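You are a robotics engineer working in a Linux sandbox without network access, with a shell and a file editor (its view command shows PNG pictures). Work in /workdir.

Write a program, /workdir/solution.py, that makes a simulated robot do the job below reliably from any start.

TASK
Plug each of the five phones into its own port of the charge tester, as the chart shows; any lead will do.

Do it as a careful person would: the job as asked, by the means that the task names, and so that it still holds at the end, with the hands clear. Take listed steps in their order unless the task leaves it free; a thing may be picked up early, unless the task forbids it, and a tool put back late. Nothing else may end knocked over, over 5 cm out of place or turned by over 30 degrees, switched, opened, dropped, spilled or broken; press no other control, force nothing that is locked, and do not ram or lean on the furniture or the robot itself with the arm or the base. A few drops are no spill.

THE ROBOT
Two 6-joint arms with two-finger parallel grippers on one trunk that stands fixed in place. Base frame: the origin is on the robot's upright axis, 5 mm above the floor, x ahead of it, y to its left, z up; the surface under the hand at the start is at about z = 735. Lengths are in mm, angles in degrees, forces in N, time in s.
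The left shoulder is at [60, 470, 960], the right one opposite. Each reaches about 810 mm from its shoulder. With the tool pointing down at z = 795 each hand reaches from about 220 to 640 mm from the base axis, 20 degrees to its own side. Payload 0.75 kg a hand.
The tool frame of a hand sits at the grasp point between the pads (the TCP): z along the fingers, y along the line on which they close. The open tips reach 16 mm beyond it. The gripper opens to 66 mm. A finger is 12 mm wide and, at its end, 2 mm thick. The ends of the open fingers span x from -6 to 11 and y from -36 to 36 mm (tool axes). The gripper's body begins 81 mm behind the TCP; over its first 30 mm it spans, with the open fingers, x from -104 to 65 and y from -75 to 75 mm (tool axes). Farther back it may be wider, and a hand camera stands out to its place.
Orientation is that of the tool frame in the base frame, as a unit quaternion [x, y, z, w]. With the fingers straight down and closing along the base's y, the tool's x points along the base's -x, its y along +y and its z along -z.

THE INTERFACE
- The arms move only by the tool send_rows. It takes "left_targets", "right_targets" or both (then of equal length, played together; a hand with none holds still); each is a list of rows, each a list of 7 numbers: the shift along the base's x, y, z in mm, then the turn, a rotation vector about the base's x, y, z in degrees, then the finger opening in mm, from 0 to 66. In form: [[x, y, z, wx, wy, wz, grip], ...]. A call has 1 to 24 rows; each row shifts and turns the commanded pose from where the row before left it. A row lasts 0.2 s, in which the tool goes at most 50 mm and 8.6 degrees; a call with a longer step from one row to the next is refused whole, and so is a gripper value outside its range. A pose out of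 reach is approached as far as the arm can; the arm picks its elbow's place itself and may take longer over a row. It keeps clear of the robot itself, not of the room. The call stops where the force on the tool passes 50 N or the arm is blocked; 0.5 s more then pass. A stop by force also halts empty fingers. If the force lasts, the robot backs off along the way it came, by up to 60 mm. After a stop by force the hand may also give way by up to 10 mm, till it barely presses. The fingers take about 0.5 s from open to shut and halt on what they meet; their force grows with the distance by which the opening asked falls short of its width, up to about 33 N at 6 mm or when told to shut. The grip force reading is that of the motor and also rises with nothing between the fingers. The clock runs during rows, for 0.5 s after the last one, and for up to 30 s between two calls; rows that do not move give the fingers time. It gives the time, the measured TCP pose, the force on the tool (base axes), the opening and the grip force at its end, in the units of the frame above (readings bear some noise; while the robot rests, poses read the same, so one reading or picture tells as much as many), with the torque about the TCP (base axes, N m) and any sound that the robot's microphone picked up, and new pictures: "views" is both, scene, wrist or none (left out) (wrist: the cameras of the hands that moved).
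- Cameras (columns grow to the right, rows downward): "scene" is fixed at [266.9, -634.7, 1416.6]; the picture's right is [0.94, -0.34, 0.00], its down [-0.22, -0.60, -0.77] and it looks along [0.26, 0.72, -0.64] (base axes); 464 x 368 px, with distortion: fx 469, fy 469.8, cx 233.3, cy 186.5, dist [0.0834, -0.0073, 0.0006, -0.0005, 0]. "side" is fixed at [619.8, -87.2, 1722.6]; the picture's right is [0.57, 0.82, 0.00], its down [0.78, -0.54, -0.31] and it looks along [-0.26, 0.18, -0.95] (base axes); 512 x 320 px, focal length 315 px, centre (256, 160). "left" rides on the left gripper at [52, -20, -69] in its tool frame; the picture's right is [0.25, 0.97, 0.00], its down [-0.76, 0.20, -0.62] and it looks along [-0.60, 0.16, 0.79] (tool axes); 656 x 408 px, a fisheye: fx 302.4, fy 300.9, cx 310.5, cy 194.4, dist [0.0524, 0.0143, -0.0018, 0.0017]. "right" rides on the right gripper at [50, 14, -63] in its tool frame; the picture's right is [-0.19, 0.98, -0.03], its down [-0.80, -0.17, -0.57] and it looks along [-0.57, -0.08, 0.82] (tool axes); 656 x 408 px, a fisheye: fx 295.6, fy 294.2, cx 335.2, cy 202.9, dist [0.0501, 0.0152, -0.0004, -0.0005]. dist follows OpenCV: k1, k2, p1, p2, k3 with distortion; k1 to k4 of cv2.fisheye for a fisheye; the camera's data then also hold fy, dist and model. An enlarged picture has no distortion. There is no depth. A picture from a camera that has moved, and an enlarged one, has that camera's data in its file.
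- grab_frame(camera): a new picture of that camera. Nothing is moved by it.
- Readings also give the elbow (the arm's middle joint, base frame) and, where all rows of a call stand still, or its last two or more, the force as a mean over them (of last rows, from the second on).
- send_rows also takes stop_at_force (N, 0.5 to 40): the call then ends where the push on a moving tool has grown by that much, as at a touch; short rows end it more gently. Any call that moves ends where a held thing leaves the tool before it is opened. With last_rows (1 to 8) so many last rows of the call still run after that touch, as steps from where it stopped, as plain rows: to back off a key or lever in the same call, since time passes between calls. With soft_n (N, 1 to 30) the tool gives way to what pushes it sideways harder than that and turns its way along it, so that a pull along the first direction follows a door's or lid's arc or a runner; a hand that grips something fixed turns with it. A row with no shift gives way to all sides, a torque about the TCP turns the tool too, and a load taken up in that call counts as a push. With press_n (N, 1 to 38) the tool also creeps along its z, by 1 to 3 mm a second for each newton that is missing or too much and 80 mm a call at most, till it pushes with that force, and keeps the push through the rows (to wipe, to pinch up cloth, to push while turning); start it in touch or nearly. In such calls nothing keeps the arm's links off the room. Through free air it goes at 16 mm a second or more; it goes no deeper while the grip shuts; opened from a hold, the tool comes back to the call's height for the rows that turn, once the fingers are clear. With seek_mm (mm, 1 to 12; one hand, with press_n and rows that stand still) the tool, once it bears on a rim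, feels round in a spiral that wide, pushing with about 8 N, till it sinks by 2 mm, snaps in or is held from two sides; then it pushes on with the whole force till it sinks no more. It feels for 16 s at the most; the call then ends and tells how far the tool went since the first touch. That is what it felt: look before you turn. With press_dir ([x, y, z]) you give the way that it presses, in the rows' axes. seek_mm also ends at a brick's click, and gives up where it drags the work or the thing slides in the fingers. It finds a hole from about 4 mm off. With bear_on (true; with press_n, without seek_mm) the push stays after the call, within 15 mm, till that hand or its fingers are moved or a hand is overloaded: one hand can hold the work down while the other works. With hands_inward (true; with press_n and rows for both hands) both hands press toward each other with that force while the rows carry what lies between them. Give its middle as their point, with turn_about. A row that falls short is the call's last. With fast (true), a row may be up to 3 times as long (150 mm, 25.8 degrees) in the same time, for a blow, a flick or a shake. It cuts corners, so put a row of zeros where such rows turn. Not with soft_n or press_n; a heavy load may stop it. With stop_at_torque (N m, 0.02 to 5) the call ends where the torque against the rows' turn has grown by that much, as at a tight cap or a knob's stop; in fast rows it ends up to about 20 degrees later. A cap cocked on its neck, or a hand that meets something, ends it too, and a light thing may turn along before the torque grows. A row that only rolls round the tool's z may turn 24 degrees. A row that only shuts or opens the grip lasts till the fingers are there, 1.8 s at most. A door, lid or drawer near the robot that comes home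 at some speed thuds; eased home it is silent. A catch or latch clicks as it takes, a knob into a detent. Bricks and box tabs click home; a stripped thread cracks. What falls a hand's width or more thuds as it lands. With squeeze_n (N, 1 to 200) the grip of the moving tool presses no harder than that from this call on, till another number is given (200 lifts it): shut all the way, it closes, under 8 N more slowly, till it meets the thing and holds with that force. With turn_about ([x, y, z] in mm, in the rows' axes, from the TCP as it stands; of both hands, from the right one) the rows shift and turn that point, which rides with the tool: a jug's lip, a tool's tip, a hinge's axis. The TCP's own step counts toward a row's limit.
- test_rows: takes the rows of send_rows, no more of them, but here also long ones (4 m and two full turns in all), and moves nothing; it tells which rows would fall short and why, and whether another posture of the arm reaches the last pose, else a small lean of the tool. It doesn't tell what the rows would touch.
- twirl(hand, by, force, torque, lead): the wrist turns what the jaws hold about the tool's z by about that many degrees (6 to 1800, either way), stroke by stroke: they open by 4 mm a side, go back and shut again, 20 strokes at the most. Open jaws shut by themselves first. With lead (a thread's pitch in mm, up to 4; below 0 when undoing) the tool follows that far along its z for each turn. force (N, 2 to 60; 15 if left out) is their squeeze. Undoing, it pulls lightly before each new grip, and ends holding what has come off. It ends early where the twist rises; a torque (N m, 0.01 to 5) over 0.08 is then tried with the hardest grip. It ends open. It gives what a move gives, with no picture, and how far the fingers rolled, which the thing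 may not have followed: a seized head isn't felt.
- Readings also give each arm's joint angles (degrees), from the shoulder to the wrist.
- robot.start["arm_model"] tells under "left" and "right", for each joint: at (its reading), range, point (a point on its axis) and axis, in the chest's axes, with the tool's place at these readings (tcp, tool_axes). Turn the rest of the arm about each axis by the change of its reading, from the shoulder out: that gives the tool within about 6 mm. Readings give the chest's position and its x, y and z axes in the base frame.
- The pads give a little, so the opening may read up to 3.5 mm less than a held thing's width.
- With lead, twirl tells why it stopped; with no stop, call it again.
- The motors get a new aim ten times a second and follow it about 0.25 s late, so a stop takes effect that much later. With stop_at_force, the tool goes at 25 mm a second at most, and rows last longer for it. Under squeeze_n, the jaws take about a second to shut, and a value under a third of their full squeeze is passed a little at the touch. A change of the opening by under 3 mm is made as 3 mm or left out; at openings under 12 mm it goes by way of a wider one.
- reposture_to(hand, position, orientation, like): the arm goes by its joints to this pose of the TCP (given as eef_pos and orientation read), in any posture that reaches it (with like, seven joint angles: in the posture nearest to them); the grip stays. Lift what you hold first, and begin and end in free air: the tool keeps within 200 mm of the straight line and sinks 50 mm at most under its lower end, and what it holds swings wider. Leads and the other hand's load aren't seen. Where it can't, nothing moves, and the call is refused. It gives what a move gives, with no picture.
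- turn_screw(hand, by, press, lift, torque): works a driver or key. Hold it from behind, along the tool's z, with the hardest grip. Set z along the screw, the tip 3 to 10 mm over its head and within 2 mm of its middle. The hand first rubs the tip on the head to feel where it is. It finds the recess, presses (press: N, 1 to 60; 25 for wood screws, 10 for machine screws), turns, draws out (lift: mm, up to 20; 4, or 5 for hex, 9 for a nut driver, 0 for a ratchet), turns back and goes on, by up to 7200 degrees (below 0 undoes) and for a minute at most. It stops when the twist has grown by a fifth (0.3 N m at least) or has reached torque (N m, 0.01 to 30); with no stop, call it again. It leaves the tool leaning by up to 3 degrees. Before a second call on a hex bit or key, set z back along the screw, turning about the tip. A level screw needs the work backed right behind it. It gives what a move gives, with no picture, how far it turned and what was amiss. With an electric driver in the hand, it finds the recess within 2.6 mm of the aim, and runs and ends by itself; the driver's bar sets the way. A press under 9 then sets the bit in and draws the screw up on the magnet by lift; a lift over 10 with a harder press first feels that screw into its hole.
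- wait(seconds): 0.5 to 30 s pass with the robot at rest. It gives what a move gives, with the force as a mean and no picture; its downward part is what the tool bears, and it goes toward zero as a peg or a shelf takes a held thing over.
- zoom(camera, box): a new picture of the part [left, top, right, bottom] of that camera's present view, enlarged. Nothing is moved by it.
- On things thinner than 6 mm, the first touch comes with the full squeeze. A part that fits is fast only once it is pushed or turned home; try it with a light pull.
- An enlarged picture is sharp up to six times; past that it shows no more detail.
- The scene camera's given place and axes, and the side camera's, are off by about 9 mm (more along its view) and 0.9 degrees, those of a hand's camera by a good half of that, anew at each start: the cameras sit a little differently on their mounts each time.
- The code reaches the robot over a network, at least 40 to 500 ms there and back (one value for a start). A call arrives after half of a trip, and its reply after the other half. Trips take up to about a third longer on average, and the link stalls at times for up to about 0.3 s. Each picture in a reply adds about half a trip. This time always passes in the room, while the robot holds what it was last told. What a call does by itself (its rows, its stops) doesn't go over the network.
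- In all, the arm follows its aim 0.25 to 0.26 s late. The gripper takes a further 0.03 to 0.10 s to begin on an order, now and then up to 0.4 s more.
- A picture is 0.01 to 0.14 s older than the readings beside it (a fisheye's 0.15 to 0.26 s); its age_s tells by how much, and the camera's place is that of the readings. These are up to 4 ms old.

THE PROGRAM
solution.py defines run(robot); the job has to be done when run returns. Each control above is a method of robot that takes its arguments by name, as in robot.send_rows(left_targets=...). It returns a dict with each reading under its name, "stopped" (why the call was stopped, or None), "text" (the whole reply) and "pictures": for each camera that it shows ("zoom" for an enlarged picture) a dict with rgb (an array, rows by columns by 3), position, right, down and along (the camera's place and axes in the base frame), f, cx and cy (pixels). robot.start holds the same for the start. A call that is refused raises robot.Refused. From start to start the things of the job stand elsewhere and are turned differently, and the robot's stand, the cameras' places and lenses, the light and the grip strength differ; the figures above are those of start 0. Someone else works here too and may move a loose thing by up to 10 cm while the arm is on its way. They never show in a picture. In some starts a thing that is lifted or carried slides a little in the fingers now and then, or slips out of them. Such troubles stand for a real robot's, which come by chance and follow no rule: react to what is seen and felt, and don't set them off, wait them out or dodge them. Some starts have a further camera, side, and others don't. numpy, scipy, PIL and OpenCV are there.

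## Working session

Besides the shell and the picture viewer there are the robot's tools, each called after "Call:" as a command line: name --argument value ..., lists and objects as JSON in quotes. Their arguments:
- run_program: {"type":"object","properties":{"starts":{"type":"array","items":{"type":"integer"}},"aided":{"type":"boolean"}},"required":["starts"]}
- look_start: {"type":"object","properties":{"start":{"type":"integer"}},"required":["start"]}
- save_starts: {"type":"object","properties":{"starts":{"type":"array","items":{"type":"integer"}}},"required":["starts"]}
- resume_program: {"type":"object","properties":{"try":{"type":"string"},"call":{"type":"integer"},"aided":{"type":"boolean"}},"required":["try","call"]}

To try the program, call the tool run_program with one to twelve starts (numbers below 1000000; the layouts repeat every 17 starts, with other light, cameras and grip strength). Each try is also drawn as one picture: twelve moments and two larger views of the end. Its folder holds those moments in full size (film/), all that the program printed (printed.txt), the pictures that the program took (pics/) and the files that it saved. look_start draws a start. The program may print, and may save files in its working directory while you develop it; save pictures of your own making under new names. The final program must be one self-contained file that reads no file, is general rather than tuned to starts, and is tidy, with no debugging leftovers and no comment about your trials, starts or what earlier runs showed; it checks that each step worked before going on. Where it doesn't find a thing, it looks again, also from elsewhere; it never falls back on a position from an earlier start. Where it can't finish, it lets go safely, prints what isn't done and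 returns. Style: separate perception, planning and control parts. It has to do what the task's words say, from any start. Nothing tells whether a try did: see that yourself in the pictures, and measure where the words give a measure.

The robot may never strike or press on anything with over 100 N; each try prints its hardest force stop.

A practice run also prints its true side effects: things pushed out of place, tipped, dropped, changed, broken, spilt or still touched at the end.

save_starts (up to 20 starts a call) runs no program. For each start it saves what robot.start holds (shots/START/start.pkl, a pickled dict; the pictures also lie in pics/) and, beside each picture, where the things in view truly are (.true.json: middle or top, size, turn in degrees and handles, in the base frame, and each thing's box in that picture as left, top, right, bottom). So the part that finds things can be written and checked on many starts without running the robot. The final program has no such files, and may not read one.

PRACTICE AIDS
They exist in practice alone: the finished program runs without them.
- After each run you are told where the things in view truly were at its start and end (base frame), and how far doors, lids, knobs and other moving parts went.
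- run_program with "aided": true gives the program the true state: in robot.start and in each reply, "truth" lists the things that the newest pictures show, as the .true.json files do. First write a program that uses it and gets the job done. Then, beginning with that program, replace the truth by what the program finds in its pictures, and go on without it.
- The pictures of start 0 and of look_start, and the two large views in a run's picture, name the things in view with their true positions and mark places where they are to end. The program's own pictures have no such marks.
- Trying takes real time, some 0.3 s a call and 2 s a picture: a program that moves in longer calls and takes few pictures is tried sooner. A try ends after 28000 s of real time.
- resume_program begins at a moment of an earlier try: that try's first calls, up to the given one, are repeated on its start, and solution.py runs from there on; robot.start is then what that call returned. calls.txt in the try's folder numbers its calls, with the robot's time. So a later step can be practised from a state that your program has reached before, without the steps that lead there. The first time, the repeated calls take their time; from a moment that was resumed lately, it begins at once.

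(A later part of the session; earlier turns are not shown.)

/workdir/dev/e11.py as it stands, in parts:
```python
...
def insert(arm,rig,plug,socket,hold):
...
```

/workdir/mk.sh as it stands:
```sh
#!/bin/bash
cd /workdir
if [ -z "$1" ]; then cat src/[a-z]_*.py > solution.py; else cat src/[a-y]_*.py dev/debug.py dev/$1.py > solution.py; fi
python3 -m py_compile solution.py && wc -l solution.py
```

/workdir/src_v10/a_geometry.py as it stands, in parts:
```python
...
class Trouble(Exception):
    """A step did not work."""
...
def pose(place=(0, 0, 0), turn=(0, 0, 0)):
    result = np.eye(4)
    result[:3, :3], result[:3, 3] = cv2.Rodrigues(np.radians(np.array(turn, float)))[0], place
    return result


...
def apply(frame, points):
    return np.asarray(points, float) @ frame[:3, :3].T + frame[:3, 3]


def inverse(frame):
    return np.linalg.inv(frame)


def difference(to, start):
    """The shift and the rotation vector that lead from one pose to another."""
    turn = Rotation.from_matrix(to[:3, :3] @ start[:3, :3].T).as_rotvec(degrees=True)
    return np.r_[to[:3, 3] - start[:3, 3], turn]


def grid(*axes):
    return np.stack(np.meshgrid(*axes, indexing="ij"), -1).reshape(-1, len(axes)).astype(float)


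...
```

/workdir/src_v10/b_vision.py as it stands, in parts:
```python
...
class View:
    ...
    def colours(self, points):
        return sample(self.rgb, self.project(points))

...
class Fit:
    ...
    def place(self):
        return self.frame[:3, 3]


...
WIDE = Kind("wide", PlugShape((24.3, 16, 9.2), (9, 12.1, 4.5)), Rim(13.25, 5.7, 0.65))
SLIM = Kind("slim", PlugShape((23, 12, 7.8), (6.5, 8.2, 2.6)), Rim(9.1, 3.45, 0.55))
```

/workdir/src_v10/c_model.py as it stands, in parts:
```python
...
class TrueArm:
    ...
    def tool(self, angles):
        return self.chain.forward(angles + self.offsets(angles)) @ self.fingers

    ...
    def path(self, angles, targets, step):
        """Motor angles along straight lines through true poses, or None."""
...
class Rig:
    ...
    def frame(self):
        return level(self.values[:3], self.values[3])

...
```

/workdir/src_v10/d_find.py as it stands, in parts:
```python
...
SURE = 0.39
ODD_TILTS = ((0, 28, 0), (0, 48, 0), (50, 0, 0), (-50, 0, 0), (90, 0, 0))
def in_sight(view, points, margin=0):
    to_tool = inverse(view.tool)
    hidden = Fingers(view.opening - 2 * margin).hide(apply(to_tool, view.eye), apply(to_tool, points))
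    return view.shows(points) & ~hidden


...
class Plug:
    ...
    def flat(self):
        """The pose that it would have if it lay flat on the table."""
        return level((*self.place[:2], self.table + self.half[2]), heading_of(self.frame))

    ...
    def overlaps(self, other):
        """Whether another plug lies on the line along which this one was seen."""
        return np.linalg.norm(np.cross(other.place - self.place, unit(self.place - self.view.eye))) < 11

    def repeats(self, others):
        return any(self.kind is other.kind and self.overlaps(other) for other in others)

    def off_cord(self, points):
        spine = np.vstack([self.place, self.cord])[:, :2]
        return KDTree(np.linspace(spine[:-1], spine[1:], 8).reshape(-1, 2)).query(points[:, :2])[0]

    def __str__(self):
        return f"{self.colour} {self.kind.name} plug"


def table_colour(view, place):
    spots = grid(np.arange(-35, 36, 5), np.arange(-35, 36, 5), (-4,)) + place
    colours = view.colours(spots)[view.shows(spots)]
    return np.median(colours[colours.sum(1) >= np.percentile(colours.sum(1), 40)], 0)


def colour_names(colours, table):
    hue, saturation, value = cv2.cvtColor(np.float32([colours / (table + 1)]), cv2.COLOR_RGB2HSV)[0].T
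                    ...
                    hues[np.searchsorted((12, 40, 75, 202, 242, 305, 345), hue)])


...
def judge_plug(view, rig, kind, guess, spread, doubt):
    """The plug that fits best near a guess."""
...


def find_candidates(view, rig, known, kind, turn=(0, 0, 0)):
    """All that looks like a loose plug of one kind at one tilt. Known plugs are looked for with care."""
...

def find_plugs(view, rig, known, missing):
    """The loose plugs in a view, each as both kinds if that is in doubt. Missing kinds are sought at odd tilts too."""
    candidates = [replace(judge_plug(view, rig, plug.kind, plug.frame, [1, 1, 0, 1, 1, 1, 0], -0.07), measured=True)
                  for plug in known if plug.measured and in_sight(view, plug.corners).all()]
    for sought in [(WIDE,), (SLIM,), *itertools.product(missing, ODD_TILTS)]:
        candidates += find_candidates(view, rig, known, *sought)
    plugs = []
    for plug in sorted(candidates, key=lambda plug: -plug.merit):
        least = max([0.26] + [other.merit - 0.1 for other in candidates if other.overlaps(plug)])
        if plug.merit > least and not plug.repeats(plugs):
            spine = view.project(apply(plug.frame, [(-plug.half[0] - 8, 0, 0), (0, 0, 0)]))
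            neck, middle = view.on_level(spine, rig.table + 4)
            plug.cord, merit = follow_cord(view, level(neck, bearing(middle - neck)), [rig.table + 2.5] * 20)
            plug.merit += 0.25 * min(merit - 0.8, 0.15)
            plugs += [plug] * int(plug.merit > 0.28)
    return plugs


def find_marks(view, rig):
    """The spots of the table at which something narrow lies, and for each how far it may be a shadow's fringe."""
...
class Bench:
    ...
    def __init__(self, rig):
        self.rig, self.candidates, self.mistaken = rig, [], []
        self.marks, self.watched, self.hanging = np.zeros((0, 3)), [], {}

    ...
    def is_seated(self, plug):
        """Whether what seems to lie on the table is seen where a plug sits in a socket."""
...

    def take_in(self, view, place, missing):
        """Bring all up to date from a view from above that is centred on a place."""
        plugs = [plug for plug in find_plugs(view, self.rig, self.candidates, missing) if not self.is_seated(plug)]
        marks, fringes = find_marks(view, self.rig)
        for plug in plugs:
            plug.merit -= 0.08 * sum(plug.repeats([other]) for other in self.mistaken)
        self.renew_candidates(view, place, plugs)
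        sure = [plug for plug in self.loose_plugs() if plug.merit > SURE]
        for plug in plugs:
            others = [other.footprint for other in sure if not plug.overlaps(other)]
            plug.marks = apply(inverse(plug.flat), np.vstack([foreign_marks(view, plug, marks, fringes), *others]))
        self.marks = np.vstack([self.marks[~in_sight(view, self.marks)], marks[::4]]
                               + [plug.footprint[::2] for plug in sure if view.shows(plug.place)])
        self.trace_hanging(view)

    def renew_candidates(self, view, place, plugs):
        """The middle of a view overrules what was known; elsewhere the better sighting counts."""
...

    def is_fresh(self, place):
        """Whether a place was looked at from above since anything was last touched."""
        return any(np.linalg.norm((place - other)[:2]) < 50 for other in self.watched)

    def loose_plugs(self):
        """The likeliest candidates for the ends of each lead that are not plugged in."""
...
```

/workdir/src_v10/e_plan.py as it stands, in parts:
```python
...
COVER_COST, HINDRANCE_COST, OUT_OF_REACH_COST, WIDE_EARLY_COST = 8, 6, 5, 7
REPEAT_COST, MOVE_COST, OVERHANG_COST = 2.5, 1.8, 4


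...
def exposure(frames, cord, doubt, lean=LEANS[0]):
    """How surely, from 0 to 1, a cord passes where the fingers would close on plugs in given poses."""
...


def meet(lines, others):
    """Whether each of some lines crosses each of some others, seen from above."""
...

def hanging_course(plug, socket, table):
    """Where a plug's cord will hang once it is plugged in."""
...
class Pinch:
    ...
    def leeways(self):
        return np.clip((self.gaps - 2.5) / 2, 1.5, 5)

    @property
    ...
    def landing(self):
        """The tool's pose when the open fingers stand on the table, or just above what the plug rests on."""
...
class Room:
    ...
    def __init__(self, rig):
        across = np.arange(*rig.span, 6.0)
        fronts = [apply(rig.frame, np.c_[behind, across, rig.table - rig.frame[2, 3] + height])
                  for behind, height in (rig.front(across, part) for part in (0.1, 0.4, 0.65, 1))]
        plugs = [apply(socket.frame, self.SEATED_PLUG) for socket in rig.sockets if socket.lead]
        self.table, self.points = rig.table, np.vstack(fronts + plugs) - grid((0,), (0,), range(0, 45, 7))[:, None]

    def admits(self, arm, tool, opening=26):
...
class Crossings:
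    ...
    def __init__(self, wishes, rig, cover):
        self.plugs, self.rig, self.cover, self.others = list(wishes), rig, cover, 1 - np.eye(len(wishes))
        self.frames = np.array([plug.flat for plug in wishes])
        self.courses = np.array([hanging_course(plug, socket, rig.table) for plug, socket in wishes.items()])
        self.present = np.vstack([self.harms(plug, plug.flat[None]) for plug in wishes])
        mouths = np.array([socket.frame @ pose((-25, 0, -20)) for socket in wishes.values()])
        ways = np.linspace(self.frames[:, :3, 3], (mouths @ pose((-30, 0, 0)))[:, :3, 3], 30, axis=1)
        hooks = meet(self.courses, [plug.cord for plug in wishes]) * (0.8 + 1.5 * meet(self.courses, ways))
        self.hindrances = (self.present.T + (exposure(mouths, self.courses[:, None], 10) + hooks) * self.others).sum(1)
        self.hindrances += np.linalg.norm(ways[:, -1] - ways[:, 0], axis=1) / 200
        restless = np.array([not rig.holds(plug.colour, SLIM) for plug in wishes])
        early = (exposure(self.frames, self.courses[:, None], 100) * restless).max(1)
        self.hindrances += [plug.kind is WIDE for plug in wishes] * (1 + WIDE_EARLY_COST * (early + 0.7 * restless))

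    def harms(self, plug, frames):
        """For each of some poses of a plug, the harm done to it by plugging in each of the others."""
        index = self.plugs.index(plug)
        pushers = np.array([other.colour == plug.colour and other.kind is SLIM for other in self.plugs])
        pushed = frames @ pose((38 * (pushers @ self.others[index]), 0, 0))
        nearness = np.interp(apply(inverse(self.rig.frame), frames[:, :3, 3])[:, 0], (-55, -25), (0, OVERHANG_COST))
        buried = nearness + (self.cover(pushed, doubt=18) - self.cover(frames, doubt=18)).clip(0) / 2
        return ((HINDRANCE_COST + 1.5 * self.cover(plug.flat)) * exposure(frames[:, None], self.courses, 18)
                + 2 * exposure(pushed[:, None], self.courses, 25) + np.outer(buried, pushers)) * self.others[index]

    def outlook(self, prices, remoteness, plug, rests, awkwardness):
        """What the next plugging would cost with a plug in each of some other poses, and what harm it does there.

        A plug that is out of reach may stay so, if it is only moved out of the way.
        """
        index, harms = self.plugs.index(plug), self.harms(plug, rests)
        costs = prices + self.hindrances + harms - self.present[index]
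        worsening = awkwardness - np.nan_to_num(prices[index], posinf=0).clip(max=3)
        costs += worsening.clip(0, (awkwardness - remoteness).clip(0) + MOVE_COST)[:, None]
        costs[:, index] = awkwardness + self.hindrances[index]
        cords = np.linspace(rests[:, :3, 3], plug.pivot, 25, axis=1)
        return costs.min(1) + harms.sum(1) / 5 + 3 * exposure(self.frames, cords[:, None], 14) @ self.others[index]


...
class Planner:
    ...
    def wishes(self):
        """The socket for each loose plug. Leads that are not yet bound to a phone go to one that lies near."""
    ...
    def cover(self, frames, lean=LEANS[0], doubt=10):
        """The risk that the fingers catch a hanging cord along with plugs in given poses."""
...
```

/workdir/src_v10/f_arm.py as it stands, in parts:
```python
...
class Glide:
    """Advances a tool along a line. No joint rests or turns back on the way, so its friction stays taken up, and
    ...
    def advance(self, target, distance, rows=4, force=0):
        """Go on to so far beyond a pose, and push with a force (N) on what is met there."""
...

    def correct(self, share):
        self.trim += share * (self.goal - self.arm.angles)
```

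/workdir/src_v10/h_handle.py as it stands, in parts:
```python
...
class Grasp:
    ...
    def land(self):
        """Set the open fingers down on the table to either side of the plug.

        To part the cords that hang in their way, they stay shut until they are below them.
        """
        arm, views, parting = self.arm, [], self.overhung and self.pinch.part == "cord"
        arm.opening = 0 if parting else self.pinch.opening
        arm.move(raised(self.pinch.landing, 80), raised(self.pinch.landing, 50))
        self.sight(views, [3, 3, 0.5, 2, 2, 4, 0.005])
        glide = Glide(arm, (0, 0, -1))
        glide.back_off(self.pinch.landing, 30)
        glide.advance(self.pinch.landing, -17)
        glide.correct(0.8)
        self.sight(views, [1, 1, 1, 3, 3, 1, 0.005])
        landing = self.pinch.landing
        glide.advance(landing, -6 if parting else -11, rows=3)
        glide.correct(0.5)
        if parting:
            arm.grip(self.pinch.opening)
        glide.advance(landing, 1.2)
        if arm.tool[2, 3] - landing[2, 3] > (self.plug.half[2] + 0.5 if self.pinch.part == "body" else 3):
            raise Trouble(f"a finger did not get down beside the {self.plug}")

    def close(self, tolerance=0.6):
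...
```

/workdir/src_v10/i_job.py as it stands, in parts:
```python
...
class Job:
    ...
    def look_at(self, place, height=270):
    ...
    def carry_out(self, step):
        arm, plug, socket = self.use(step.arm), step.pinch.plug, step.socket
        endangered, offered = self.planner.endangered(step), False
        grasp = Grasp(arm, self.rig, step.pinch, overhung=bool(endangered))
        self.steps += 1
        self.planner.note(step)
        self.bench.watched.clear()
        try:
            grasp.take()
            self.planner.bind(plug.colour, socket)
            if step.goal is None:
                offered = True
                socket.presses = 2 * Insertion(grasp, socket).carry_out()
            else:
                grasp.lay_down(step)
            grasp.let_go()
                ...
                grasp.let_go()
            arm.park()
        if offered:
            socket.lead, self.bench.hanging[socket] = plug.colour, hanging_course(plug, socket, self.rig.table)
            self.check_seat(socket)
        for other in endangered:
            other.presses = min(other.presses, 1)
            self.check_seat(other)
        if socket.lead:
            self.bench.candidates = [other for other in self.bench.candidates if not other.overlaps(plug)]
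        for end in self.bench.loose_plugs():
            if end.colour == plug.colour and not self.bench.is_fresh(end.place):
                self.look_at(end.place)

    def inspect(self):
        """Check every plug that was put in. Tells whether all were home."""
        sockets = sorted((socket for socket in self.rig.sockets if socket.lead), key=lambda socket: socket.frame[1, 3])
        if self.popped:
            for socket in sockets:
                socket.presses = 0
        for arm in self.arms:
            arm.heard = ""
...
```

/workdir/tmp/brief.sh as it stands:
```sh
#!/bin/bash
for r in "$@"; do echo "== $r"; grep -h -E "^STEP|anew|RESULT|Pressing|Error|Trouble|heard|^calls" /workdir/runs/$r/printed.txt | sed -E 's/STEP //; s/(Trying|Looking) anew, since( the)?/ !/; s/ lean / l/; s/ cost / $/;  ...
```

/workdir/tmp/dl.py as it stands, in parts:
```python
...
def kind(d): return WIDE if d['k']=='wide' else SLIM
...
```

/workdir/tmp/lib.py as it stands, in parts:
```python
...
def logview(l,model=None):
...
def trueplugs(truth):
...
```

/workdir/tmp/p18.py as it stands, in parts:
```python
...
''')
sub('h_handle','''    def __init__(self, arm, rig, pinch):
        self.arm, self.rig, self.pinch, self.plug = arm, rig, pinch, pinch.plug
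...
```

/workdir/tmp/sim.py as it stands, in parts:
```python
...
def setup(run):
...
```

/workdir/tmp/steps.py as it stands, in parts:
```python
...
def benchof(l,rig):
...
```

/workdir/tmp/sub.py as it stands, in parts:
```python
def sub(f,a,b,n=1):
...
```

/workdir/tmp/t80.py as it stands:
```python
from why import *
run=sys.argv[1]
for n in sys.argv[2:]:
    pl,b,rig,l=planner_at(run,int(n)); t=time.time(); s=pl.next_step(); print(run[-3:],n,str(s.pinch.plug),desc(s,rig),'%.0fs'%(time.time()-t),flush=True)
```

View /workdir/tmp/m.png

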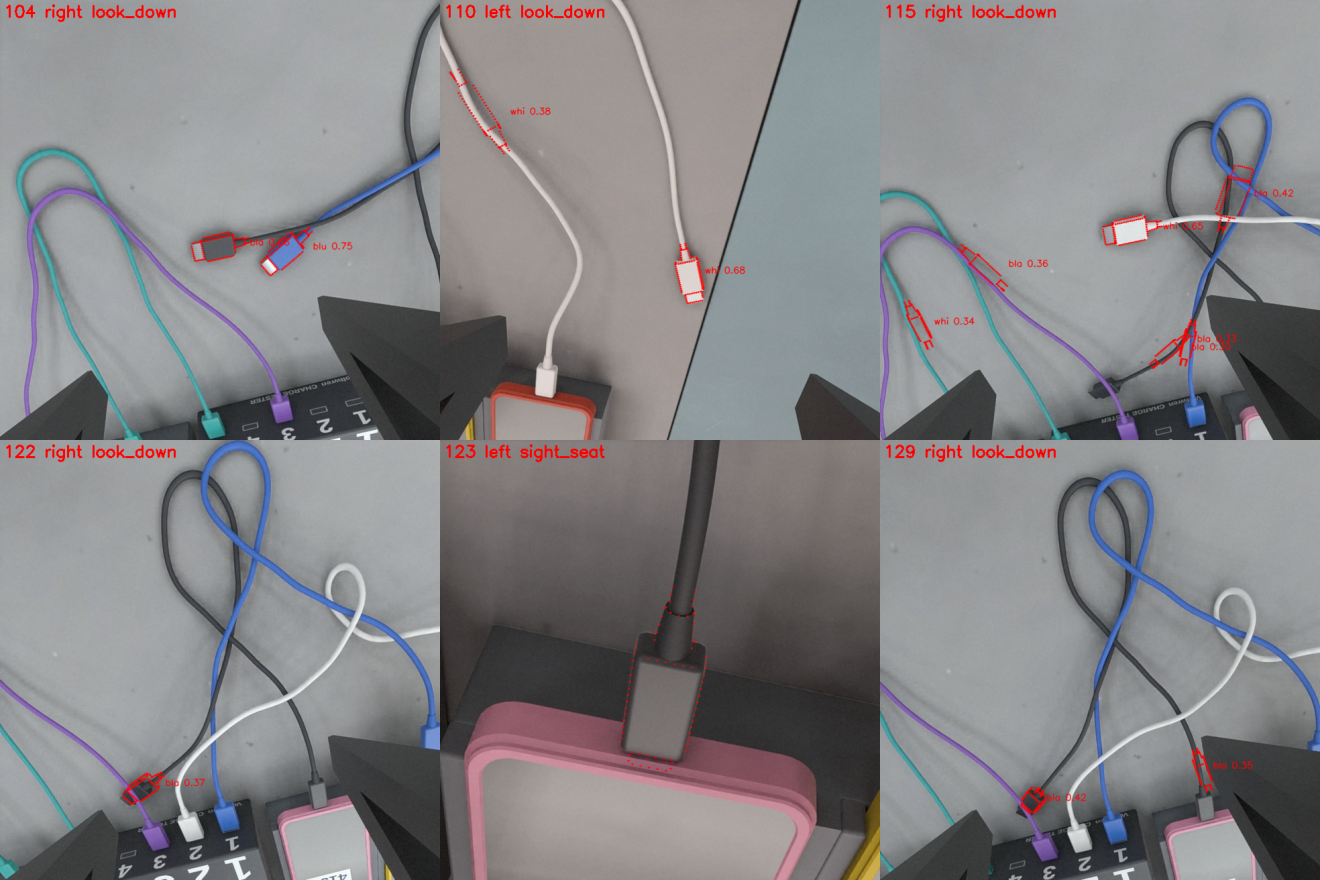

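```bash
cd /workdir/tmp && grep -n "def trueplugs" -A12 sim.py lib.py | cut -c1-200 | head -20; grep -n "def logview" -A6 sim.py lib.py | cut -c1-200; cat > t111.py <<'E'
# crossings of loose cords at a body pinch, and whether the other plug moved
from why import *
import glob,os
for run in sorted(os.path.basename(r) for p in ('028','034','035') for r in glob.glob('../runs/%s_*'%p)):
    st,log,rig,arms,pairs=setup(run); views=[l for l in log if l['kind']=='view']
    for i,l in enumerate(log):
        if l['kind']!='step' or l['n']>20: continue
        b=benchof(l,rig); P=[p for p in b.candidates if p.merit>0.3]
        if not P: continue
        B=min(P,key=lambda p:np.linalg.norm(p.place-l['arrow'][0]))
        if np.linalg.norm(B.place-l['arrow'][0])>15: continue
        isplug=l['arrow'][1][2]>rig.table+25
        for A in P:
            if A.colour==B.colour: continue
            fine=np.linspace(B.cord[:-1],B.cord[1:],8,endpoint=False,axis=1).reshape(-1,3); d=A.off_cord(fine)
            if d.min()>2.5: continue
            sb=np.flatnonzero(d<2.5)[0]; sa=8*np.linalg.norm(A.cord-fine[sb],axis=1).argmin()
            def tp(seq):
                for x in seq:
                    if x['kind']=='view' and x['truth']:
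                        for c,k,q,yaw,t in trueplugs(x['truth']):
                            if (c,k)==(A.colour,A.kind.name): return q
            j=next((k for k in range(i+1,len(log)) if log[k]['kind']=='view' and log[k]['tag'] in('look_down','sight_seat')),None)
            p0=tp(log[i::-1]); p1=tp(log[j:]) if j else None
            if p0 is None or p1 is None or np.linalg.norm(p0-A.place)>15: continue
            vs=[x for x in log[:i] if x['kind']=='view' and x['tag']=='look_down' and np.linalg.norm(x['place']-B.place)<100]
            v=logview(vs[-1]); names=colour_names(v.colours(fine[d<2.5]),table_colour(v,B.place))
            print(run[-3:],l['n'],'PLUG' if isplug else 'move',str(B)[:-5],'x',str(A)[:-5],'sb',sb,'sa',sa,'nA',sum(names==A.colour),'nB',sum(names==B.colour),'moved %d'%np.linalg.norm(p1-p0),'z %d'%(p1[2]-rig.table),flush=True)
E
python3 t111.py > o.txt 2>&1; wc -l o.txt; sort -k10,10n o.txt | cut -c1-90 | head -70
```

```text
lib.py:39:def trueplugs(truth):
lib.py-40-    out=[];col=None
lib.py-41-    for t in truth:
lib.py-42-        if 'charging lead' in t['name']: col=t['name'].split()[0].replace('teal','green')
lib.py-43-        if 'plug' in t['name']: out.append((col,t['name'].split()[0],np.array(t['centre']),t['yaw']+90,t))
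lib.py-44-    return out
lib.py:20:def logview(l,model=None):
lib.py-21-    v=View(dict(rgb=cv2.imdecode(l['png'],1),f=l['f'],cx=l['c'][0],cy=l['c'][1]),l['camera'],l['tool'],l['width'])
lib.py-22-    if model is not None:
lib.py-23-        v.tool=model.tool(l['q']); v.camera=v.tool@inverse(l['tool'])@l['camera']
lib.py-24-    return v
lib.py-25-class Fake:
lib.py-26-    def __init__(s,st,log,h):
106 o.txt
219 6 move green slim x purple wide sb 2 sa 96 nA 0 nB 8 moved 74 z 5
183 6 move blue wide x white slim sb 3 sa 120 nA 4 nB 2 moved 27 z 1
216 12 PLUG blue wide x black wide sb 3 sa 48 nA 5 nB 23 moved 110 z 8
178 3 PLUG purple wide x green wide sb 11 sa 32 nA 4 nB 1 moved 25 z 4
182 13 move blue wide x white wide sb 14 sa 112 nA 3 nB 3 moved 23 z 9
180 12 move white wide x blue slim sb 17 sa 32 nA 3 nB 2 moved 81 z 6
144 9 PLUG purple wide x green wide sb 18 sa 48 nA 4 nB 1 moved 2 z 4
213 9 PLUG blue wide x white wide sb 31 sa 24 nA 0 nB 5 moved 0 z 4
183 11 PLUG blue wide x white wide sb 35 sa 80 nA 0 nB 14 moved 3 z 2
182 6 PLUG blue slim x black slim sb 36 sa 32 nA 5 nB 4 moved 36 z 5
215 8 PLUG blue slim x white wide sb 39 sa 0 nA 5 nB 1 moved 112 z 2
206 2 PLUG white slim x blue wide sb 43 sa 120 nA 0 nB 5 moved 6 z 5
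190 10 PLUG purple wide x green wide sb 44 sa 24 nA 5 nB 0 moved 13 z 5
149 3 PLUG green slim x purple wide sb 46 sa 64 nA 3 nB 1 moved 16 z 6
156 9 PLUG blue wide x white slim sb 52 sa 40 nA 0 nB 7 moved 11 z 3
183 4 PLUG purple wide x green wide sb 54 sa 72 nA 2 nB 3 moved 8 z 5
213 4 PLUG blue slim x black wide sb 58 sa 0 nA 4 nB 0 moved 9 z 5
183 7 PLUG blue slim x black wide sb 60 sa 40 nA 3 nB 3 moved 2 z 3
182 7 PLUG black slim x blue wide sb 61 sa 88 nA 10 nB 5 moved 8 z 5
219 4 PLUG black slim x green wide sb 61 sa 16 nA 0 nB 19 moved 82 z 6
149 7 PLUG blue slim x black wide sb 63 sa 40 nA 5 nB 1 moved 7 z 3
179 6 PLUG blue slim x black wide sb 63 sa 0 nA 4 nB 0 moved 63 z 5
217 9 PLUG black wide x blue wide sb 63 sa 88 nA 0 nB 6 moved 1 z 1
145 2 PLUG blue slim x black wide sb 64 sa 0 nA 5 nB 0 moved 54 z 3
217 5 PLUG black slim x blue slim sb 64 sa 152 nA 0 nB 5 moved 1 z 2
217 5 PLUG black slim x blue wide sb 64 sa 136 nA 0 nB 5 moved 4 z 1
217 9 PLUG black wide x blue slim sb 64 sa 104 nA 0 nB 5 moved 1 z 2
183 6 move blue wide x white wide sb 65 sa 136 nA 3 nB 4 moved 10 z 2
217 4 move blue slim x black wide sb 65 sa 48 nA 3 nB 2 moved 9 z 2
206 6 PLUG green wide x black slim sb 66 sa 64 nA 4 nB 3 moved 12 z 5
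145 17 PLUG black slim x purple wide sb 67 sa 128 nA 0 nB 31 moved 1 z 4
145 16 PLUG black slim x purple wide sb 68 sa 136 nA 0 nB 23 moved 1 z 5
143 4 PLUG green wide x black slim sb 70 sa 80 nA 41 nB 3 moved 5 z 5
178 0 PLUG purple slim x green slim sb 70 sa 120 nA 0 nB 12 moved 0 z 3
181 6 move purple wide x green slim sb 70 sa 56 nA 7 nB 2 moved 1 z 1
215 2 move purple wide x green slim sb 71 sa 64 nA 9 nB 3 moved 1 z 0
144 0 PLUG purple slim x green slim sb 73 sa 120 nA 0 nB 1 moved 0 z 3
178 6 PLUG white slim x blue wide sb 73 sa 48 nA 4 nB 1 moved 6 z 4
177 5 PLUG black slim x green wide sb 76 sa 64 nA 0 nB 13 moved 1 z 3
220 6 PLUG white slim x blue wide sb 80 sa 120 nA 5 nB 3 moved 2 z 1
144 4 PLUG white slim x blue wide sb 83 sa 56 nA 4 nB 2 moved 3 z 4
208 3 PLUG black slim x green wide sb 86 sa 128 nA 0 nB 6 moved 10 z 1
144 1 PLUG green slim x purple wide sb 87 sa 56 nA 0 nB 3 moved 5 z 4
147 2 PLUG green slim x purple wide sb 87 sa 144 nA 0 nB 2 moved 22 z 1
191 10 PLUG green wide x blue slim sb 87 sa 128 nA 0 nB 6 moved 0 z 0
183 6 move blue wide x black wide sb 88 sa 96 nA 0 nB 5 moved 0 z 3
216 9 PLUG black slim x blue wide sb 89 sa 48 nA 5 nB 0 moved 61 z 6
149 6 move blue wide x black wide sb 90 sa 88 nA 0 nB 6 moved 0 z 3
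215 10 PLUG black slim x blue wide sb 90 sa 24 nA 0 nB 5 moved 25 z 1
216 11 move black wide x blue wide sb 91 sa 72 nA 3 nB 3 moved 5 z 5
191 1 PLUG black slim x green wide sb 93 sa 112 nA 0 nB 8 moved 0 z 1
206 5 PLUG green slim x black slim sb 96 sa 120 nA 7 nB 0 moved 0 z 5
152 8 PLUG white slim x blue wide sb 97 sa 144 nA 0 nB 0 moved 3 z 1
208 1 PLUG black slim x green wide sb 97 sa 112 nA 0 nB 11 moved 0 z 1
185 7 PLUG purple wide x green slim sb 98 sa 8 nA 0 nB 3 moved 66 z 7
213 5 PLUG green wide x black slim sb 99 sa 56 nA 15 nB 0 moved 54 z 4
214 11 PLUG blue wide x white wide sb 100 sa 64 nA 0 nB 0 moved 4 z 3
178 1 PLUG green slim x purple wide sb 101 sa 72 nA 6 nB 2 moved 8 z 4
144 2 PLUG green slim x purple wide sb 103 sa 96 nA 5 nB 2 moved 0 z 4
151 8 PLUG purple wide x green slim sb 103 sa 0 nA 8 nB 5 moved 64 z 7
179 3 PLUG green wide x black slim sb 104 sa 64 nA 5 nB 3 moved 51 z 3
150 2 PLUG green wide x black slim sb 105 sa 104 nA 9 nB 0 moved 1 z 2
145 5 PLUG green wide x black slim sb 106 sa 72 nA 11 nB 2 moved 50 z 3
217 4 move blue slim x black slim sb 106 sa 48 nA 5 nB 0 moved 3 z 1
146 12 PLUG white wide x blue wide sb 107 sa 56 nA 0 nB 0 moved 0 z 0
149 7 PLUG blue slim x black slim sb 107 sa 56 nA 6 nB 0 moved 3 z 2
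206 6 PLUG green wide x black wide sb 107 sa 96 nA 8 nB 0 moved 32 z 5
183 7 PLUG blue slim x black slim sb 108 sa 56 nA 3 nB 3 moved 1 z 2
219 7 PLUG purple wide x green slim sb 108 sa 8 nA 0 nB 10 moved 4 z 4
214 9 PLUG black wide x blue slim sb 109 sa 112 nA 0 nB 5 moved 1 z 0
```

```bash
cd /workdir && for s in 206 207 209 213 214 215 217 218 219 220; do W=88 tmp/brief.sh 035_start$s | grep -E '^==|\$[1-9][0-9]\.|^ [!P]' ; done | cut -c1-80
```

```text
== 035_start206
7 v80 blue-w.83 (-36,166,14) l b l28 $10.5>p1
8 v86 black-w.58 (-81,43,65) l body@0 l0 [16.  2.] $10.3>(-148,68,87)
== 035_start207
 ! right  3 (right hand): the force on the tool passed its limit at 56 N (the re
== 035_start209
 ! purple slim plug has slipped in the fingers.
 P ph 3 home.
11 v98 white-w.77 (-62,347,-17) l b l22 $15.0>p2
12 v103 black-s.58 (-2,90,19) l cord@-35 l12 $15.1>(-22,107,27)
== 035_start213
6 v73 purple-w.84 (-49,-181,3) r b l28 $10.0>p3
8 v85 black-w.71 (-127,112,73) l b l22 $14.8>(-91,153,60)
9 v90 blue-w.70 (-55,333,54) l b l34 $15.5>p1 SKEW-15
10 v95 black-s.67 (-57,-22,6) r body@0 l10 [ 6. 16.] $22.5>(-77,21,21)
11 v100 black-s.70 (-68,21,25) l b l34 $13.6>ph4 SKEW-26
13 v113 white-w.63 (-57,264,-41) l b l22 [13. 16.] $11.1>(-77,225,-53)
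 P ph 3 home.
== 035_start214
11 v101 blue-w.76 (-45,175,12) r b l28 $14.1>p1
13 v114 white-w.66 (-160,91,-79) l cord@-88 l12 $14.8>(-177,107,-79)
== 035_start215
 P ph 1 home.
== 035_start217
== 035_start218
7 v81 blue-w.77 (-46,123,-53) l b l22 $11.7>(-50,248,7)
 P ph 4 home.
13 v114 white-w.60 (-50,362,20) l b l34 $10.3>(-120,-3,-81)
14 v118 white-w.67 (-126,8,-83) r body@0 l16 $13.9>p2
== 035_start219
 ! fingers closed to 17.5 mm on the green wide plug.
13 v118 blue-w.32! (-4,202,57) l cord@-38 l12 $19.0>(-40,193,67)
 ! fingers closed to 0.0 mm on the blue wide plug.
14 v121 blue-w.70 (1,204,62) l cord@-59 l38 $13.1>(-12,192,62)
 ! fingers closed to 0.0 mm on the blue wide plug.
16 v129 blue-w.78 (-11,190,52) l cord@-54 l25 $14.6>(-29,189,55)
 ! fingers closed to 0.0 mm on the blue wide plug.
17 v132 blue-w.80 (-10,195,51) l cord@-35 l0 $10.8>(-37,189,54)
== 035_start220
13 v113 blue-w.56 (-8,136,-26) l cord@-58 l25 $12.1>(-4,155,-21)
14 v115 blue-w.46 (-4,157,-24) l cord@-35 l25 $13.3>(-21,165,-20)
```

```bash
cd /workdir && sed -n '/^STEP 13/,/^STEP 18/p' runs/035_start219/printed.txt | grep -v "top\|seat\|held\|mouth\|touch\|press\|lying" | cut -c1-130; cd tmp; python3 crop.py 035_start219 blue wide 115 5 420 2; grep -h -A3 "cord@" ../runs/03[345]_*/printed.txt | grep -E "width" | awk '{print ($2<1.5)?"miss":(($4>0.6)?"thick":"ok")}' | sort | uniq -c
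```

```text
STEP 13 c476 v118 blue wide 0.32! (-4,202,57) l cord@-38 lean 12 [16. 16.] cost 19.0 -> REST(-40,193,67)
   OVERHUNG
   landed 2.2 miss [0.1  2.54] plug z 3.5
   width 0.0 excess -2.55
Trying anew, since the fingers closed to 0.0 mm on the blue wide plug.
STEP 14 c495 v121 blue wide 0.70 (1,204,62) l cord@-59 lean 38 [16. 16.] cost 13.1 -> REST(-12,192,62)
   OVERHUNG
   landed 0.4 miss [ 0.04 -0.2 ] plug z 0.0
   width 2.1 excess -0.45
STEP 15 c513 v125 blue wide 0.80 (-14,185,47) l cord@-122 lean 0 [16. 16.] cost 7.8 -> REST(-28,192,47)
   OVERHUNG
   landed -0.2 miss [0.23 0.37] plug z 0.0
   width 0.0 excess -2.55
Trying anew, since the fingers closed to 0.0 mm on the blue wide plug.
STEP 16 c533 v129 blue wide 0.78 (-11,190,52) l cord@-54 lean 25 [16. 16.] cost 14.6 -> REST(-29,189,55)
   OVERHUNG
   landed 2.1 miss [-0.42 -2.07] plug z 0.0
   width 0.0 excess -2.55
Trying anew, since the fingers closed to 0.0 mm on the blue wide plug.
STEP 17 c551 v132 blue wide 0.80 (-10,195,51) l cord@-35 lean 0 [16. 16.] cost 10.8 -> REST(-37,189,54)
   OVERHUNG
   landed -0.5 miss [-0.06  0.26] plug z 0.0
   width 2.1 excess -0.45
STEP 18 c565 v134 blue wide 0.79 (-41,188,46) l body@-3 lean 28 [13. 16.] cost 1.6 -> port 1
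     27 miss
     78 ok
```

View /workdir/tmp/m.png

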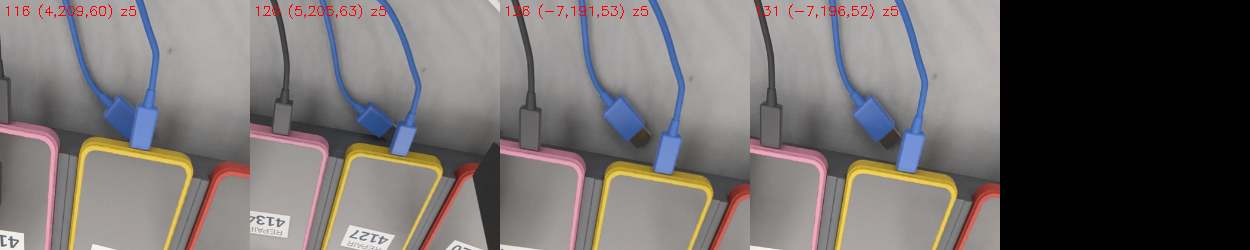

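```bash
cd /workdir && cat > tmp/t112.py <<'E'
import re,glob,collections
rows=[]
for f in sorted(glob.glob('/workdir/runs/03[345]_*/printed.txt')):
    t=open(f).read()
    for m in re.finditer(r'STEP (\d+) c\d+ v(\d+) (\w+ \w+) ([\d.]+)(!?) (\S+) (\w) cord@(\S+) lean (\d+).*cost ([\d.]+).*\n(   OVERHUNG\n)?   landed (\S+) miss \[ *(\S+) +(\S+) *\].*\n   width (\S+)',t):
        n,v,name,mer,odd,pl,arm,at,lean,cost,oh,land,mx,my,w=m.groups()
        if float(mer)>0.44 and int(n)<22: rows.append((f[-15:-12],n,v,name,odd,pl,arm,at,lean,bool(oh),float(land),mx,my,float(w)))
for oh in (0,1):
    R=[r for r in rows if r[9]==oh]; print('parting',oh,len(R),'missed',sum(r[-1]<1.5 for r in R),'landed ok:',sorted(r[10] for r in R if r[-1]>=1.5))
    for r in R:
        if r[-1]<1.5: print('  ',*r)
E
python3 tmp/t112.py
```

```text
parting 0 54 missed 9 landed ok: [-1.6, -1.3, -1.1, -1.0, -0.9, -0.9, -0.9, -0.8, -0.8, -0.7, -0.7, -0.6, -0.6, -0.6, -0.5, -0.5, -0.5, -0.4, -0.4, -0.4, -0.4, -0.4, -0.2, -0.2, -0.2, -0.1, -0.1, 0.0, -0.0, 0.2, 0.3, 0.3, 0.3, 0.4, 0.5, 0.5, 0.5, 0.7, 0.7, 0.7, 1.0, 1.2, 1.8, 2.0, 2.3]
   167 12 112 white wide  (-32,310,-1) l -71 12 False -1.4 0.55 -0.21 0.0
   167 13 114 white wide  (-31,310,-1) l -87 0 False -0.6 0.77 -0.29 0.0
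   167 14 116 white wide  (-32,311,-1) l -102 25 False -1.7 -0.64 0.37 0.0
   170 3 57 white wide  (-9,301,-11) l -43 0 False -0.8 -0.36 -0.7 1.4
   170 13 104 purple wide  (-62,-153,6) r -98 0 False -0.6 3.1 0. 1.3
   181 0 44 purple wide  (-5,-168,-40) r -35 12 False 0.1 0.57 -0.48 1.3
   181 14 115 white wide  (-184,353,132) l -35 12 False -1.3 1.1 -0.59 1.3
   185 13 105 green wide  (-56,-10,-48) l -36 12 False 0.3 -1.12 -0.34 1.4
   185 16 117 blue wide  (-4,195,48) l -35 12 False 0.5 -0.68 1.09 1.3
parting 1 9 missed 4 landed ok: [-0.5, -0.1, -0.0, 0.4, 0.6]
   216 15 123 black wide  (-36,-10,-68) r -116 0 True -0.3 1.39 0.37 0.0
   219 15 125 blue wide  (-14,185,47) l -122 0 True -0.2 0.23 0.37 0.0
   219 16 129 blue wide  (-11,190,52) l -54 25 True 2.1 -0.42 -2.07 0.0
   220 15 117 blue wide  (-22,173,-14) l -35 0 True -0.7 0.11 -0.3 1.3
```

```bash
cd /workdir && cat tmp/sub.py && cat > tmp/p20.py <<'E'
from sub import *
# --- perception: odds of a candidate
sub('d_find','''def find_plugs(view, rig, known, missing):
    """The loose plugs in a view, each as both kinds if that is in doubt. Missing kinds are sought at odd tilts too."""
    candidates = [replace(judge_plug(view, rig, plug.kind, plug.frame, [1, 1, 0, 1, 1, 1, 0], -0.07), measured=True)
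                  for plug in known if plug.measured and in_sight(view, plug.corners).all()]
    for sought in [(WIDE,), (SLIM,), *itertools.product(missing, ODD_TILTS)]:
        candidates += find_candidates(view, rig, known, *sought)
    plugs = []
''','''def find_plugs(view, rig, known, missing, odds):
    """The loose plugs in a view, each as both kinds if that is in doubt. Missing kinds are sought at odd tilts too."""
    candidates = [replace(judge_plug(view, rig, plug.kind, plug.frame, [1, 1, 0, 1, 1, 1, 0], -0.07), measured=True)
                  for plug in known if plug.measured and in_sight(view, plug.corners).all()]
    for sought in [(WIDE,), (SLIM,), *itertools.product(missing, ODD_TILTS)]:
        candidates += find_candidates(view, rig, known, *sought)
    plugs, candidates = [], [replace(plug, merit=plug.merit + odds(plug)) for plug in candidates]
''')
sub('d_find','''            plug.merit += 0.25 * min(merit - 0.8, 0.15)
''','''            plug.merit += 0.25 * min(merit - 0.8, 0.15)
''')
sub('d_find','''        self.rig, self.candidates, self.mistaken = rig, [], []
''','''        self.rig, self.candidates, self.mistaken, self.last_seen = rig, [], [], {}
''')
sub('d_find','''    def take_in(self, view, place, missing):
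        """Bring all up to date from a view from above that is centred on a place."""
        plugs = [plug for plug in find_plugs(view, self.rig, self.candidates, missing) if not self.is_seated(plug)]
        marks, fringes = find_marks(view, self.rig)
        for plug in plugs:
            plug.merit -= 0.08 * sum(plug.repeats([other]) for other in self.mistaken)
        self.renew_candidates(view, place, plugs)
        sure = [plug for plug in self.loose_plugs() if plug.merit > SURE]
''','''    def odds(self, plug):
        """What speaks for or against a candidate besides its looks: a plug stays before the rig, and mostly put."""
        behind, across, _ = apply(inverse(self.rig.frame), plug.place)
        astray = max(behind - 25, abs(across - np.clip(across, *self.rig.span)) - 60, 0)
        odds = -astray / 200 - 0.08 * sum(plug.repeats([other]) for other in self.mistaken)
        if last := self.last_seen.get(str(plug)):
            odds += np.interp(np.linalg.norm(plug.place - last.place), (15, 70, 150), (0.08, 0, -0.05))
        return odds

    def take_in(self, view, place, missing):
        """Bring all up to date from a view from above that is centred on a place."""
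        known = self.candidates + [plug for plug in self.last_seen.values() if plug not in self.candidates]
        plugs = [plug for plug in find_plugs(view, self.rig, known, missing, self.odds) if not self.is_seated(plug)]
        marks, fringes = find_marks(view, self.rig)
        self.renew_candidates(view, place, plugs)
        sure = [plug for plug in self.loose_plugs() if plug.merit > SURE]
        self.last_seen.update({str(plug): plug for plug in sure if plug.merit > SURE + 0.11})
''')
sub('d_find','''    def is_fresh(self, place):
''','''    def disturb(self):
        """Something is about to be touched, so that what has been seen counts less than what will be."""
        self.watched.clear()
        for plug in self.candidates:
            plug.merit -= 0.6 * max(plug.merit - SURE - 0.06, 0)

    def forget(self, plug):
        self.candidates = [other for other in self.candidates if not other.overlaps(plug)]
        self.last_seen.pop(str(plug), None)

    def is_fresh(self, place):
''')
sub('d_find','''    def __str__(self):
''','''    def bears(self, other):
        """Whether the end of another lead lies across this one's cord, so that it would be lifted along."""
        spine = np.linspace(self.cord[:14], self.cord[1:15], 8, endpoint=False).reshape(-1, 3)
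        shared = spine[(other.off_cord(spine) < 2.5) & (np.linalg.norm(spine - other.place, axis=1) < 95)]
        if other.colour == self.colour or len(shared) < 3:
            return False
        return np.sum(colour_names(self.view.colours(shared), table_colour(self.view, self.place)) == other.colour) > 2

    def __str__(self):
''')
# --- planning
sub('e_plan','''REPEAT_COST, MOVE_COST, OVERHANG_COST = 2.5, 1.8, 4
''','''REPEAT_COST, MOVE_COST, OVERHANG_COST, TANGLE_COST = 2.5, 1.8, 4, 2.5
''')
sub('e_plan','''        self.table, self.points = rig.table, np.vstack(fronts + plugs) - grid((0,), (0,), range(0, 45, 7))[:, None]
''','''        descent = np.outer(range(0, 45, 7), 0.06 * rig.frame[:3, 0] + (0, 0, 1))
        self.table, self.points = rig.table, np.vstack(fronts + plugs) - descent[:, None]
''')
sub('e_plan','''        self.hindrances += np.linalg.norm(ways[:, -1] - ways[:, 0], axis=1) / 200
''','''        self.hindrances += np.linalg.norm(ways[:, -1] - ways[:, 0], axis=1) / 200
        self.hindrances += [TANGLE_COST * (1 + (plug.kind is WIDE)) * sum(map(plug.bears, wishes)) for plug in wishes]
''')
sub('e_plan','''        return ((HINDRANCE_COST + 1.5 * self.cover(plug.flat)) * exposure(frames[:, None], self.courses, 18)
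                + 2 * exposure(pushed[:, None], self.courses, 25) + np.outer(buried, pushers)) * self.others[index]
''','''        gaps = np.linalg.norm(frames[:, None, :2, 3] - self.courses[:, 0, :2], axis=2)
        return ((HINDRANCE_COST + 1.5 * self.cover(plug.flat)) * exposure(frames[:, None], self.courses, 18)
                + np.interp(gaps, (25, 45), (HINDRANCE_COST, 0)) * ~pushers
                + 2 * exposure(pushed[:, None], self.courses, 25) + np.outer(buried, pushers)) * self.others[index]
''')
sub('e_plan','''        return costs.min(1) + harms.sum(1) / 5 + 3 * exposure(self.frames, cords[:, None], 14) @ self.others[index]
''','''        ends = np.linspace(rests[:, :3, 3], (rests @ pose((-80, 0, 0)))[:, :3, 3], 12, axis=1)
        tangles = meet(ends, [other.cord[:14] for other in self.plugs]) + exposure(self.frames, cords[:, None], 14)
        return costs.min(1) + harms.sum(1) / 5 + TANGLE_COST * tangles @ self.others[index]
''')
sub('e_plan','''        return np.clip((self.gaps - 2.5) / 2, 1.5, 5)
''','''        return np.clip((self.gaps - 2.5) / 2, 1.5, 5 if self.part == "body" else 7)
''')
# --- control
sub('f_arm','''    def correct(self, share):
''','''    def correct(self, share):
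        if np.linalg.norm(difference(self.arm.model.tool(self.goal), self.arm.tool)[:3]) > 10:
            raise Trouble(f"something is in the way of the {self.arm.name} hand")
''')
sub('h_handle','''        glide.advance(landing, 1.2)
''','''        glide.advance(landing, 1.2)
        if self.pinch.part == "cord" and arm.tool[2, 3] - landing[2, 3] > 1:
            glide.advance(landing, 3)
''')
sub('i_job','''        self.bench.watched.clear()
''','''        self.bench.disturb()
''')
sub('i_job','''        if socket.lead:
            self.bench.candidates = [other for other in self.bench.candidates if not other.overlaps(plug)]
        for end in self.bench.loose_plugs():
            if end.colour == plug.colour and not self.bench.is_fresh(end.place):
                self.look_at(end.place)
''','''        if socket.lead:
            self.bench.forget(plug)
        elif offered:
            plug.frame = socket.frame @ pose((-30, 0, plug.place[2] - socket.frame[2, 3]))
        self.look_after(plug)

    def look_after(self, plug):
        """Look where the plugs are that may have been moved along with one."""
        for other in self.bench.loose_plugs():
            entangled = other.colour == plug.colour or other.off_cord(plug.cord).min() < 10 and plug.off_cord(other.place[None]) < 90
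            if entangled and not self.bench.is_fresh(other.place):
                self.look_at(other.place)
''')
E
python3 - <<'E'
import sys; sys.path.insert(0,'/workdir/tmp'); sys.argv=['x']
import os; os.chdir('/workdir/tmp')
# how far off is the tool at Glide.correct in good landings? use logged touches
import re,glob,numpy as np
v=[]
for f in glob.glob('/workdir/runs/03[345]_*/printed.txt'):
    for m in re.finditer(r'touch aim \[.*?\] \((\S+) (\S+) (\S+)\) \((\S+) (\S+) (\S+)\)',open(f).read()): v.append(list(map(float,m.groups())))
v=np.array(v); print(len(v), np.percentile(np.linalg.norm(v[:,:3]-(-8,0,0),axis=1),(50,90,99,100)), np.percentile(np.linalg.norm(v[:,3:]-(-3.5,0,0),axis=1),(50,90,99,100)))
E
```

```text
def sub(f,a,b,n=1):
    f='/workdir/'+(f if '.' in f else 'src/%s.py'%f); s=open(f).read(); assert s.count(a)>=1,('missing',a); assert n==0 or s.count(a)==n,('count',s.count(a),a); open(f,'w').write(s.replace(a,b))

def cut(f,a,b,new):
    f='/workdir/'+(f if '.' in f else 'src/%s.py'%f); s=open(f).read(); i=s.index(a); j=s.index(b,i) if b else len(s); open(f,'w').write(s[:i]+new+s[j:])
402 [1.23083828 2.22867582 3.92604624 6.77052435] [0.94074063 1.55241747 3.56764992 6.46451854]
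```

```bash
cd /workdir/tmp && python3 - <<'E'
s=open('p20.py').read()
s=s.replace("(15, 70, 150), (0.08, 0, -0.05)","(6, 20, 70, 150), (0.12, 0.07, 0, -0.05)")
s=s.replace("""        gaps = np.linalg.norm(frames[:, None, :2, 3] - self.courses[:, 0, :2], axis=2)
""","""        gaps = np.linalg.norm(frames[:, None, :2, 3] - (self.mouths @ pose((15, 0, 0)))[:, :2, 3], axis=2)
""").replace("(25, 45), (HINDRANCE_COST, 0)","(22, 40), (HINDRANCE_COST, 0)")
s=s.replace('''    def forget(self, plug):
        self.candidates = [other for other in self.candidates if not other.overlaps(plug)]
        self.last_seen.pop(str(plug), None)

''','')
i=s.index("''','''        if socket.lead:\n            self.bench.forget")
s=s[:i]+"""''','''        if socket.lead:
            self.bench.candidates = [other for other in self.bench.candidates if not other.overlaps(plug)]
        self.look_after(plug)

    def look_after(self, plug):
        \"\"\"Look for the plugs that may have been moved along with one.\"\"\"
        for other in self.bench.loose_plugs():
            touching = plug.off_cord(np.vstack([other.place, other.cord[:10]])).min() < 10
            if (touching or other.colour == plug.colour) and not self.bench.is_fresh(other.place):
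                self.look_at(other.place)
''')
sub('i_job','''hanging_course(plug, socket, self.rig.table)
''','''hanging_course(plug, socket, self.rig.table)
            self.bench.last_seen.pop(str(plug), None)
''')
sub('e_plan','''        self.present = np.vstack([self.harms(plug, plug.flat[None]) for plug in wishes])
        mouths = np.array([socket.frame @ pose((-25, 0, -20)) for socket in wishes.values()])
''','''        self.mouths = mouths = np.array([socket.frame @ pose((-25, 0, -20)) for socket in wishes.values()])
        self.present = np.vstack([self.harms(plug, plug.flat[None]) for plug in wishes])
''')
sub('tmp/why.py','''    for s in rig.sockets:
''','''    vs=[x for x in log[:[id(x) for x in log].index(id(l))] if x['kind']=='view' and x['tag']=='look_down']; cache={}
    for p in b.candidates:
        x=([x for x in vs if np.linalg.norm(x['place']-p.place)<110] or vs)[-1]; p.view=cache[x['index']]=cache.get(x['index']) or logview(x)
    for s in rig.sockets:
''')
"""
open('p20.py','w').write(s)
E
python3 p20.py && cd .. && ./mk.sh e12 && cd tmp && head -12 lib.py | cut -c1-200 && (python3 t80.py 035_start208 3 4 5 6 7 8 > o1.txt 2>&1 & python3 t80.py 035_start216 8 9 10 11 12 13 > o2.txt 2>&1; wait; cat o1.txt o2.txt; W=95 ./brief.sh 035_start208 | head -11)
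```

```text
2501 solution.py
import pickle,sys,glob,time
sys.path.insert(0,'/workdir/tmp')
from mont import mont
import types
_src=''.join(open(f).read() for f in sorted(glob.glob('/workdir/%s/[a-y]_*.py'%__import__('os').environ.get('SRC','src'))))
if open('/workdir/tmp/sol.py').read()!=_src: open('/workdir/tmp/sol.py','w').write(_src)
from sol import *
import sol
np.set_printoptions(precision=2,suppress=True,linewidth=200)
def picview(pic):
    T=np.eye(4); T[:3,:3]=np.array([pic['right'],pic['down'],pic['along']]).T; T[:3,3]=pic['position']
    return View(pic,T,None,66)
208 3 black slim plug black slim       (-96,22,26) l body@-3 lean 28 gaps [16. 16.] cost 2.6 -> phone 4 8s
208 4 purple wide plug purple wide      (-57,-130,7) r body@-3 lean 22 gaps [16. 16.] cost 4.9 -> REST(-50,-183,-11) 7s
208 5 green slim plug green slim       (-56,-72,-24) r body@-3 lean 28 gaps [16. 16.] cost 2.8 -> phone 5 5s
208 6 white slim plug white slim       (-36,197,4) l body@-7 lean 22 gaps [16.  5.] cost 5.5 -> phone 2 5s
208 7 green wide plug green wide       (-15,-56,-56) l cord@-67 lean 12 gaps [16. 16.] cost 6.4 -> REST(-58,-78,-65) 4s
208 8 white wide plug white wide       (-34,195,-34) l body@-3 lean 10 gaps [16. 16.] cost 14.0 -> REST(-50,260,-15) 3s
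216 8 blue wide plug blue wide        (-28,157,-10) l body@-3 lean 34 gaps [16. 16.] cost 5.1 -> REST(-176,-3,-81) 4s
216 9 black slim plug black slim       (-32,23,-11) r body@-3 lean 45 gaps [16. 16.] cost 4.7 -> phone 4 4s
216 10 purple wide plug purple wide      (-44,-165,7) r body@-3 lean 28 gaps [16. 16.] cost 2.0 -> port 3 1s
216 11 black wide plug black wide       (-42,71,-36) l body@-3 lean 42 gaps [16. 16.] cost 6.5 -> REST(-148,-15,-83) 3s
216 12 black wide plug black wide       (-148,-16,-95) r body@-3 lean 28 gaps [16. 16.] cost 7.0 -> port 4 2s
216 13 white wide plug white wide       (-98,384,26) l body@-3 lean 22 gaps [10. 16.] cost 7.6 -> REST(-162,20,-82) 1s
== 035_start208
0 v41 purple-s.66 (-84,-205,5) r b l28 $0.2>ph3
1 v49 black-s.51 (-66,13,24) l b l28 [16.  4.] $4.7>ph4
 ! a finger did not get down beside the black slim plug.
2 v54 black-s.65 (-67,14,21) l cord@-35 l12 [16. 15.] $5.9>(-92,19,26)
3 v55 black-s.63 (-96,22,26) l b l22 $2.6>ph4
4 v69 purple-w.66 (-57,-130,7) r b l22 $4.9>(-50,-183,-11)
5 v73 green-s.72 (-56,-72,-24) r b l28 $2.8>ph5
6 v80 white-s.63 (-36,197,4) l body@-7 l22 [16.  5.] $5.5>ph2
7 v87 green-w.56 (-15,-56,-56) l b l45 $6.9>p5 SKEW26
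8 v99 purple-w.65 (-46,-185,-12) r b l34 $10.4>p3
```

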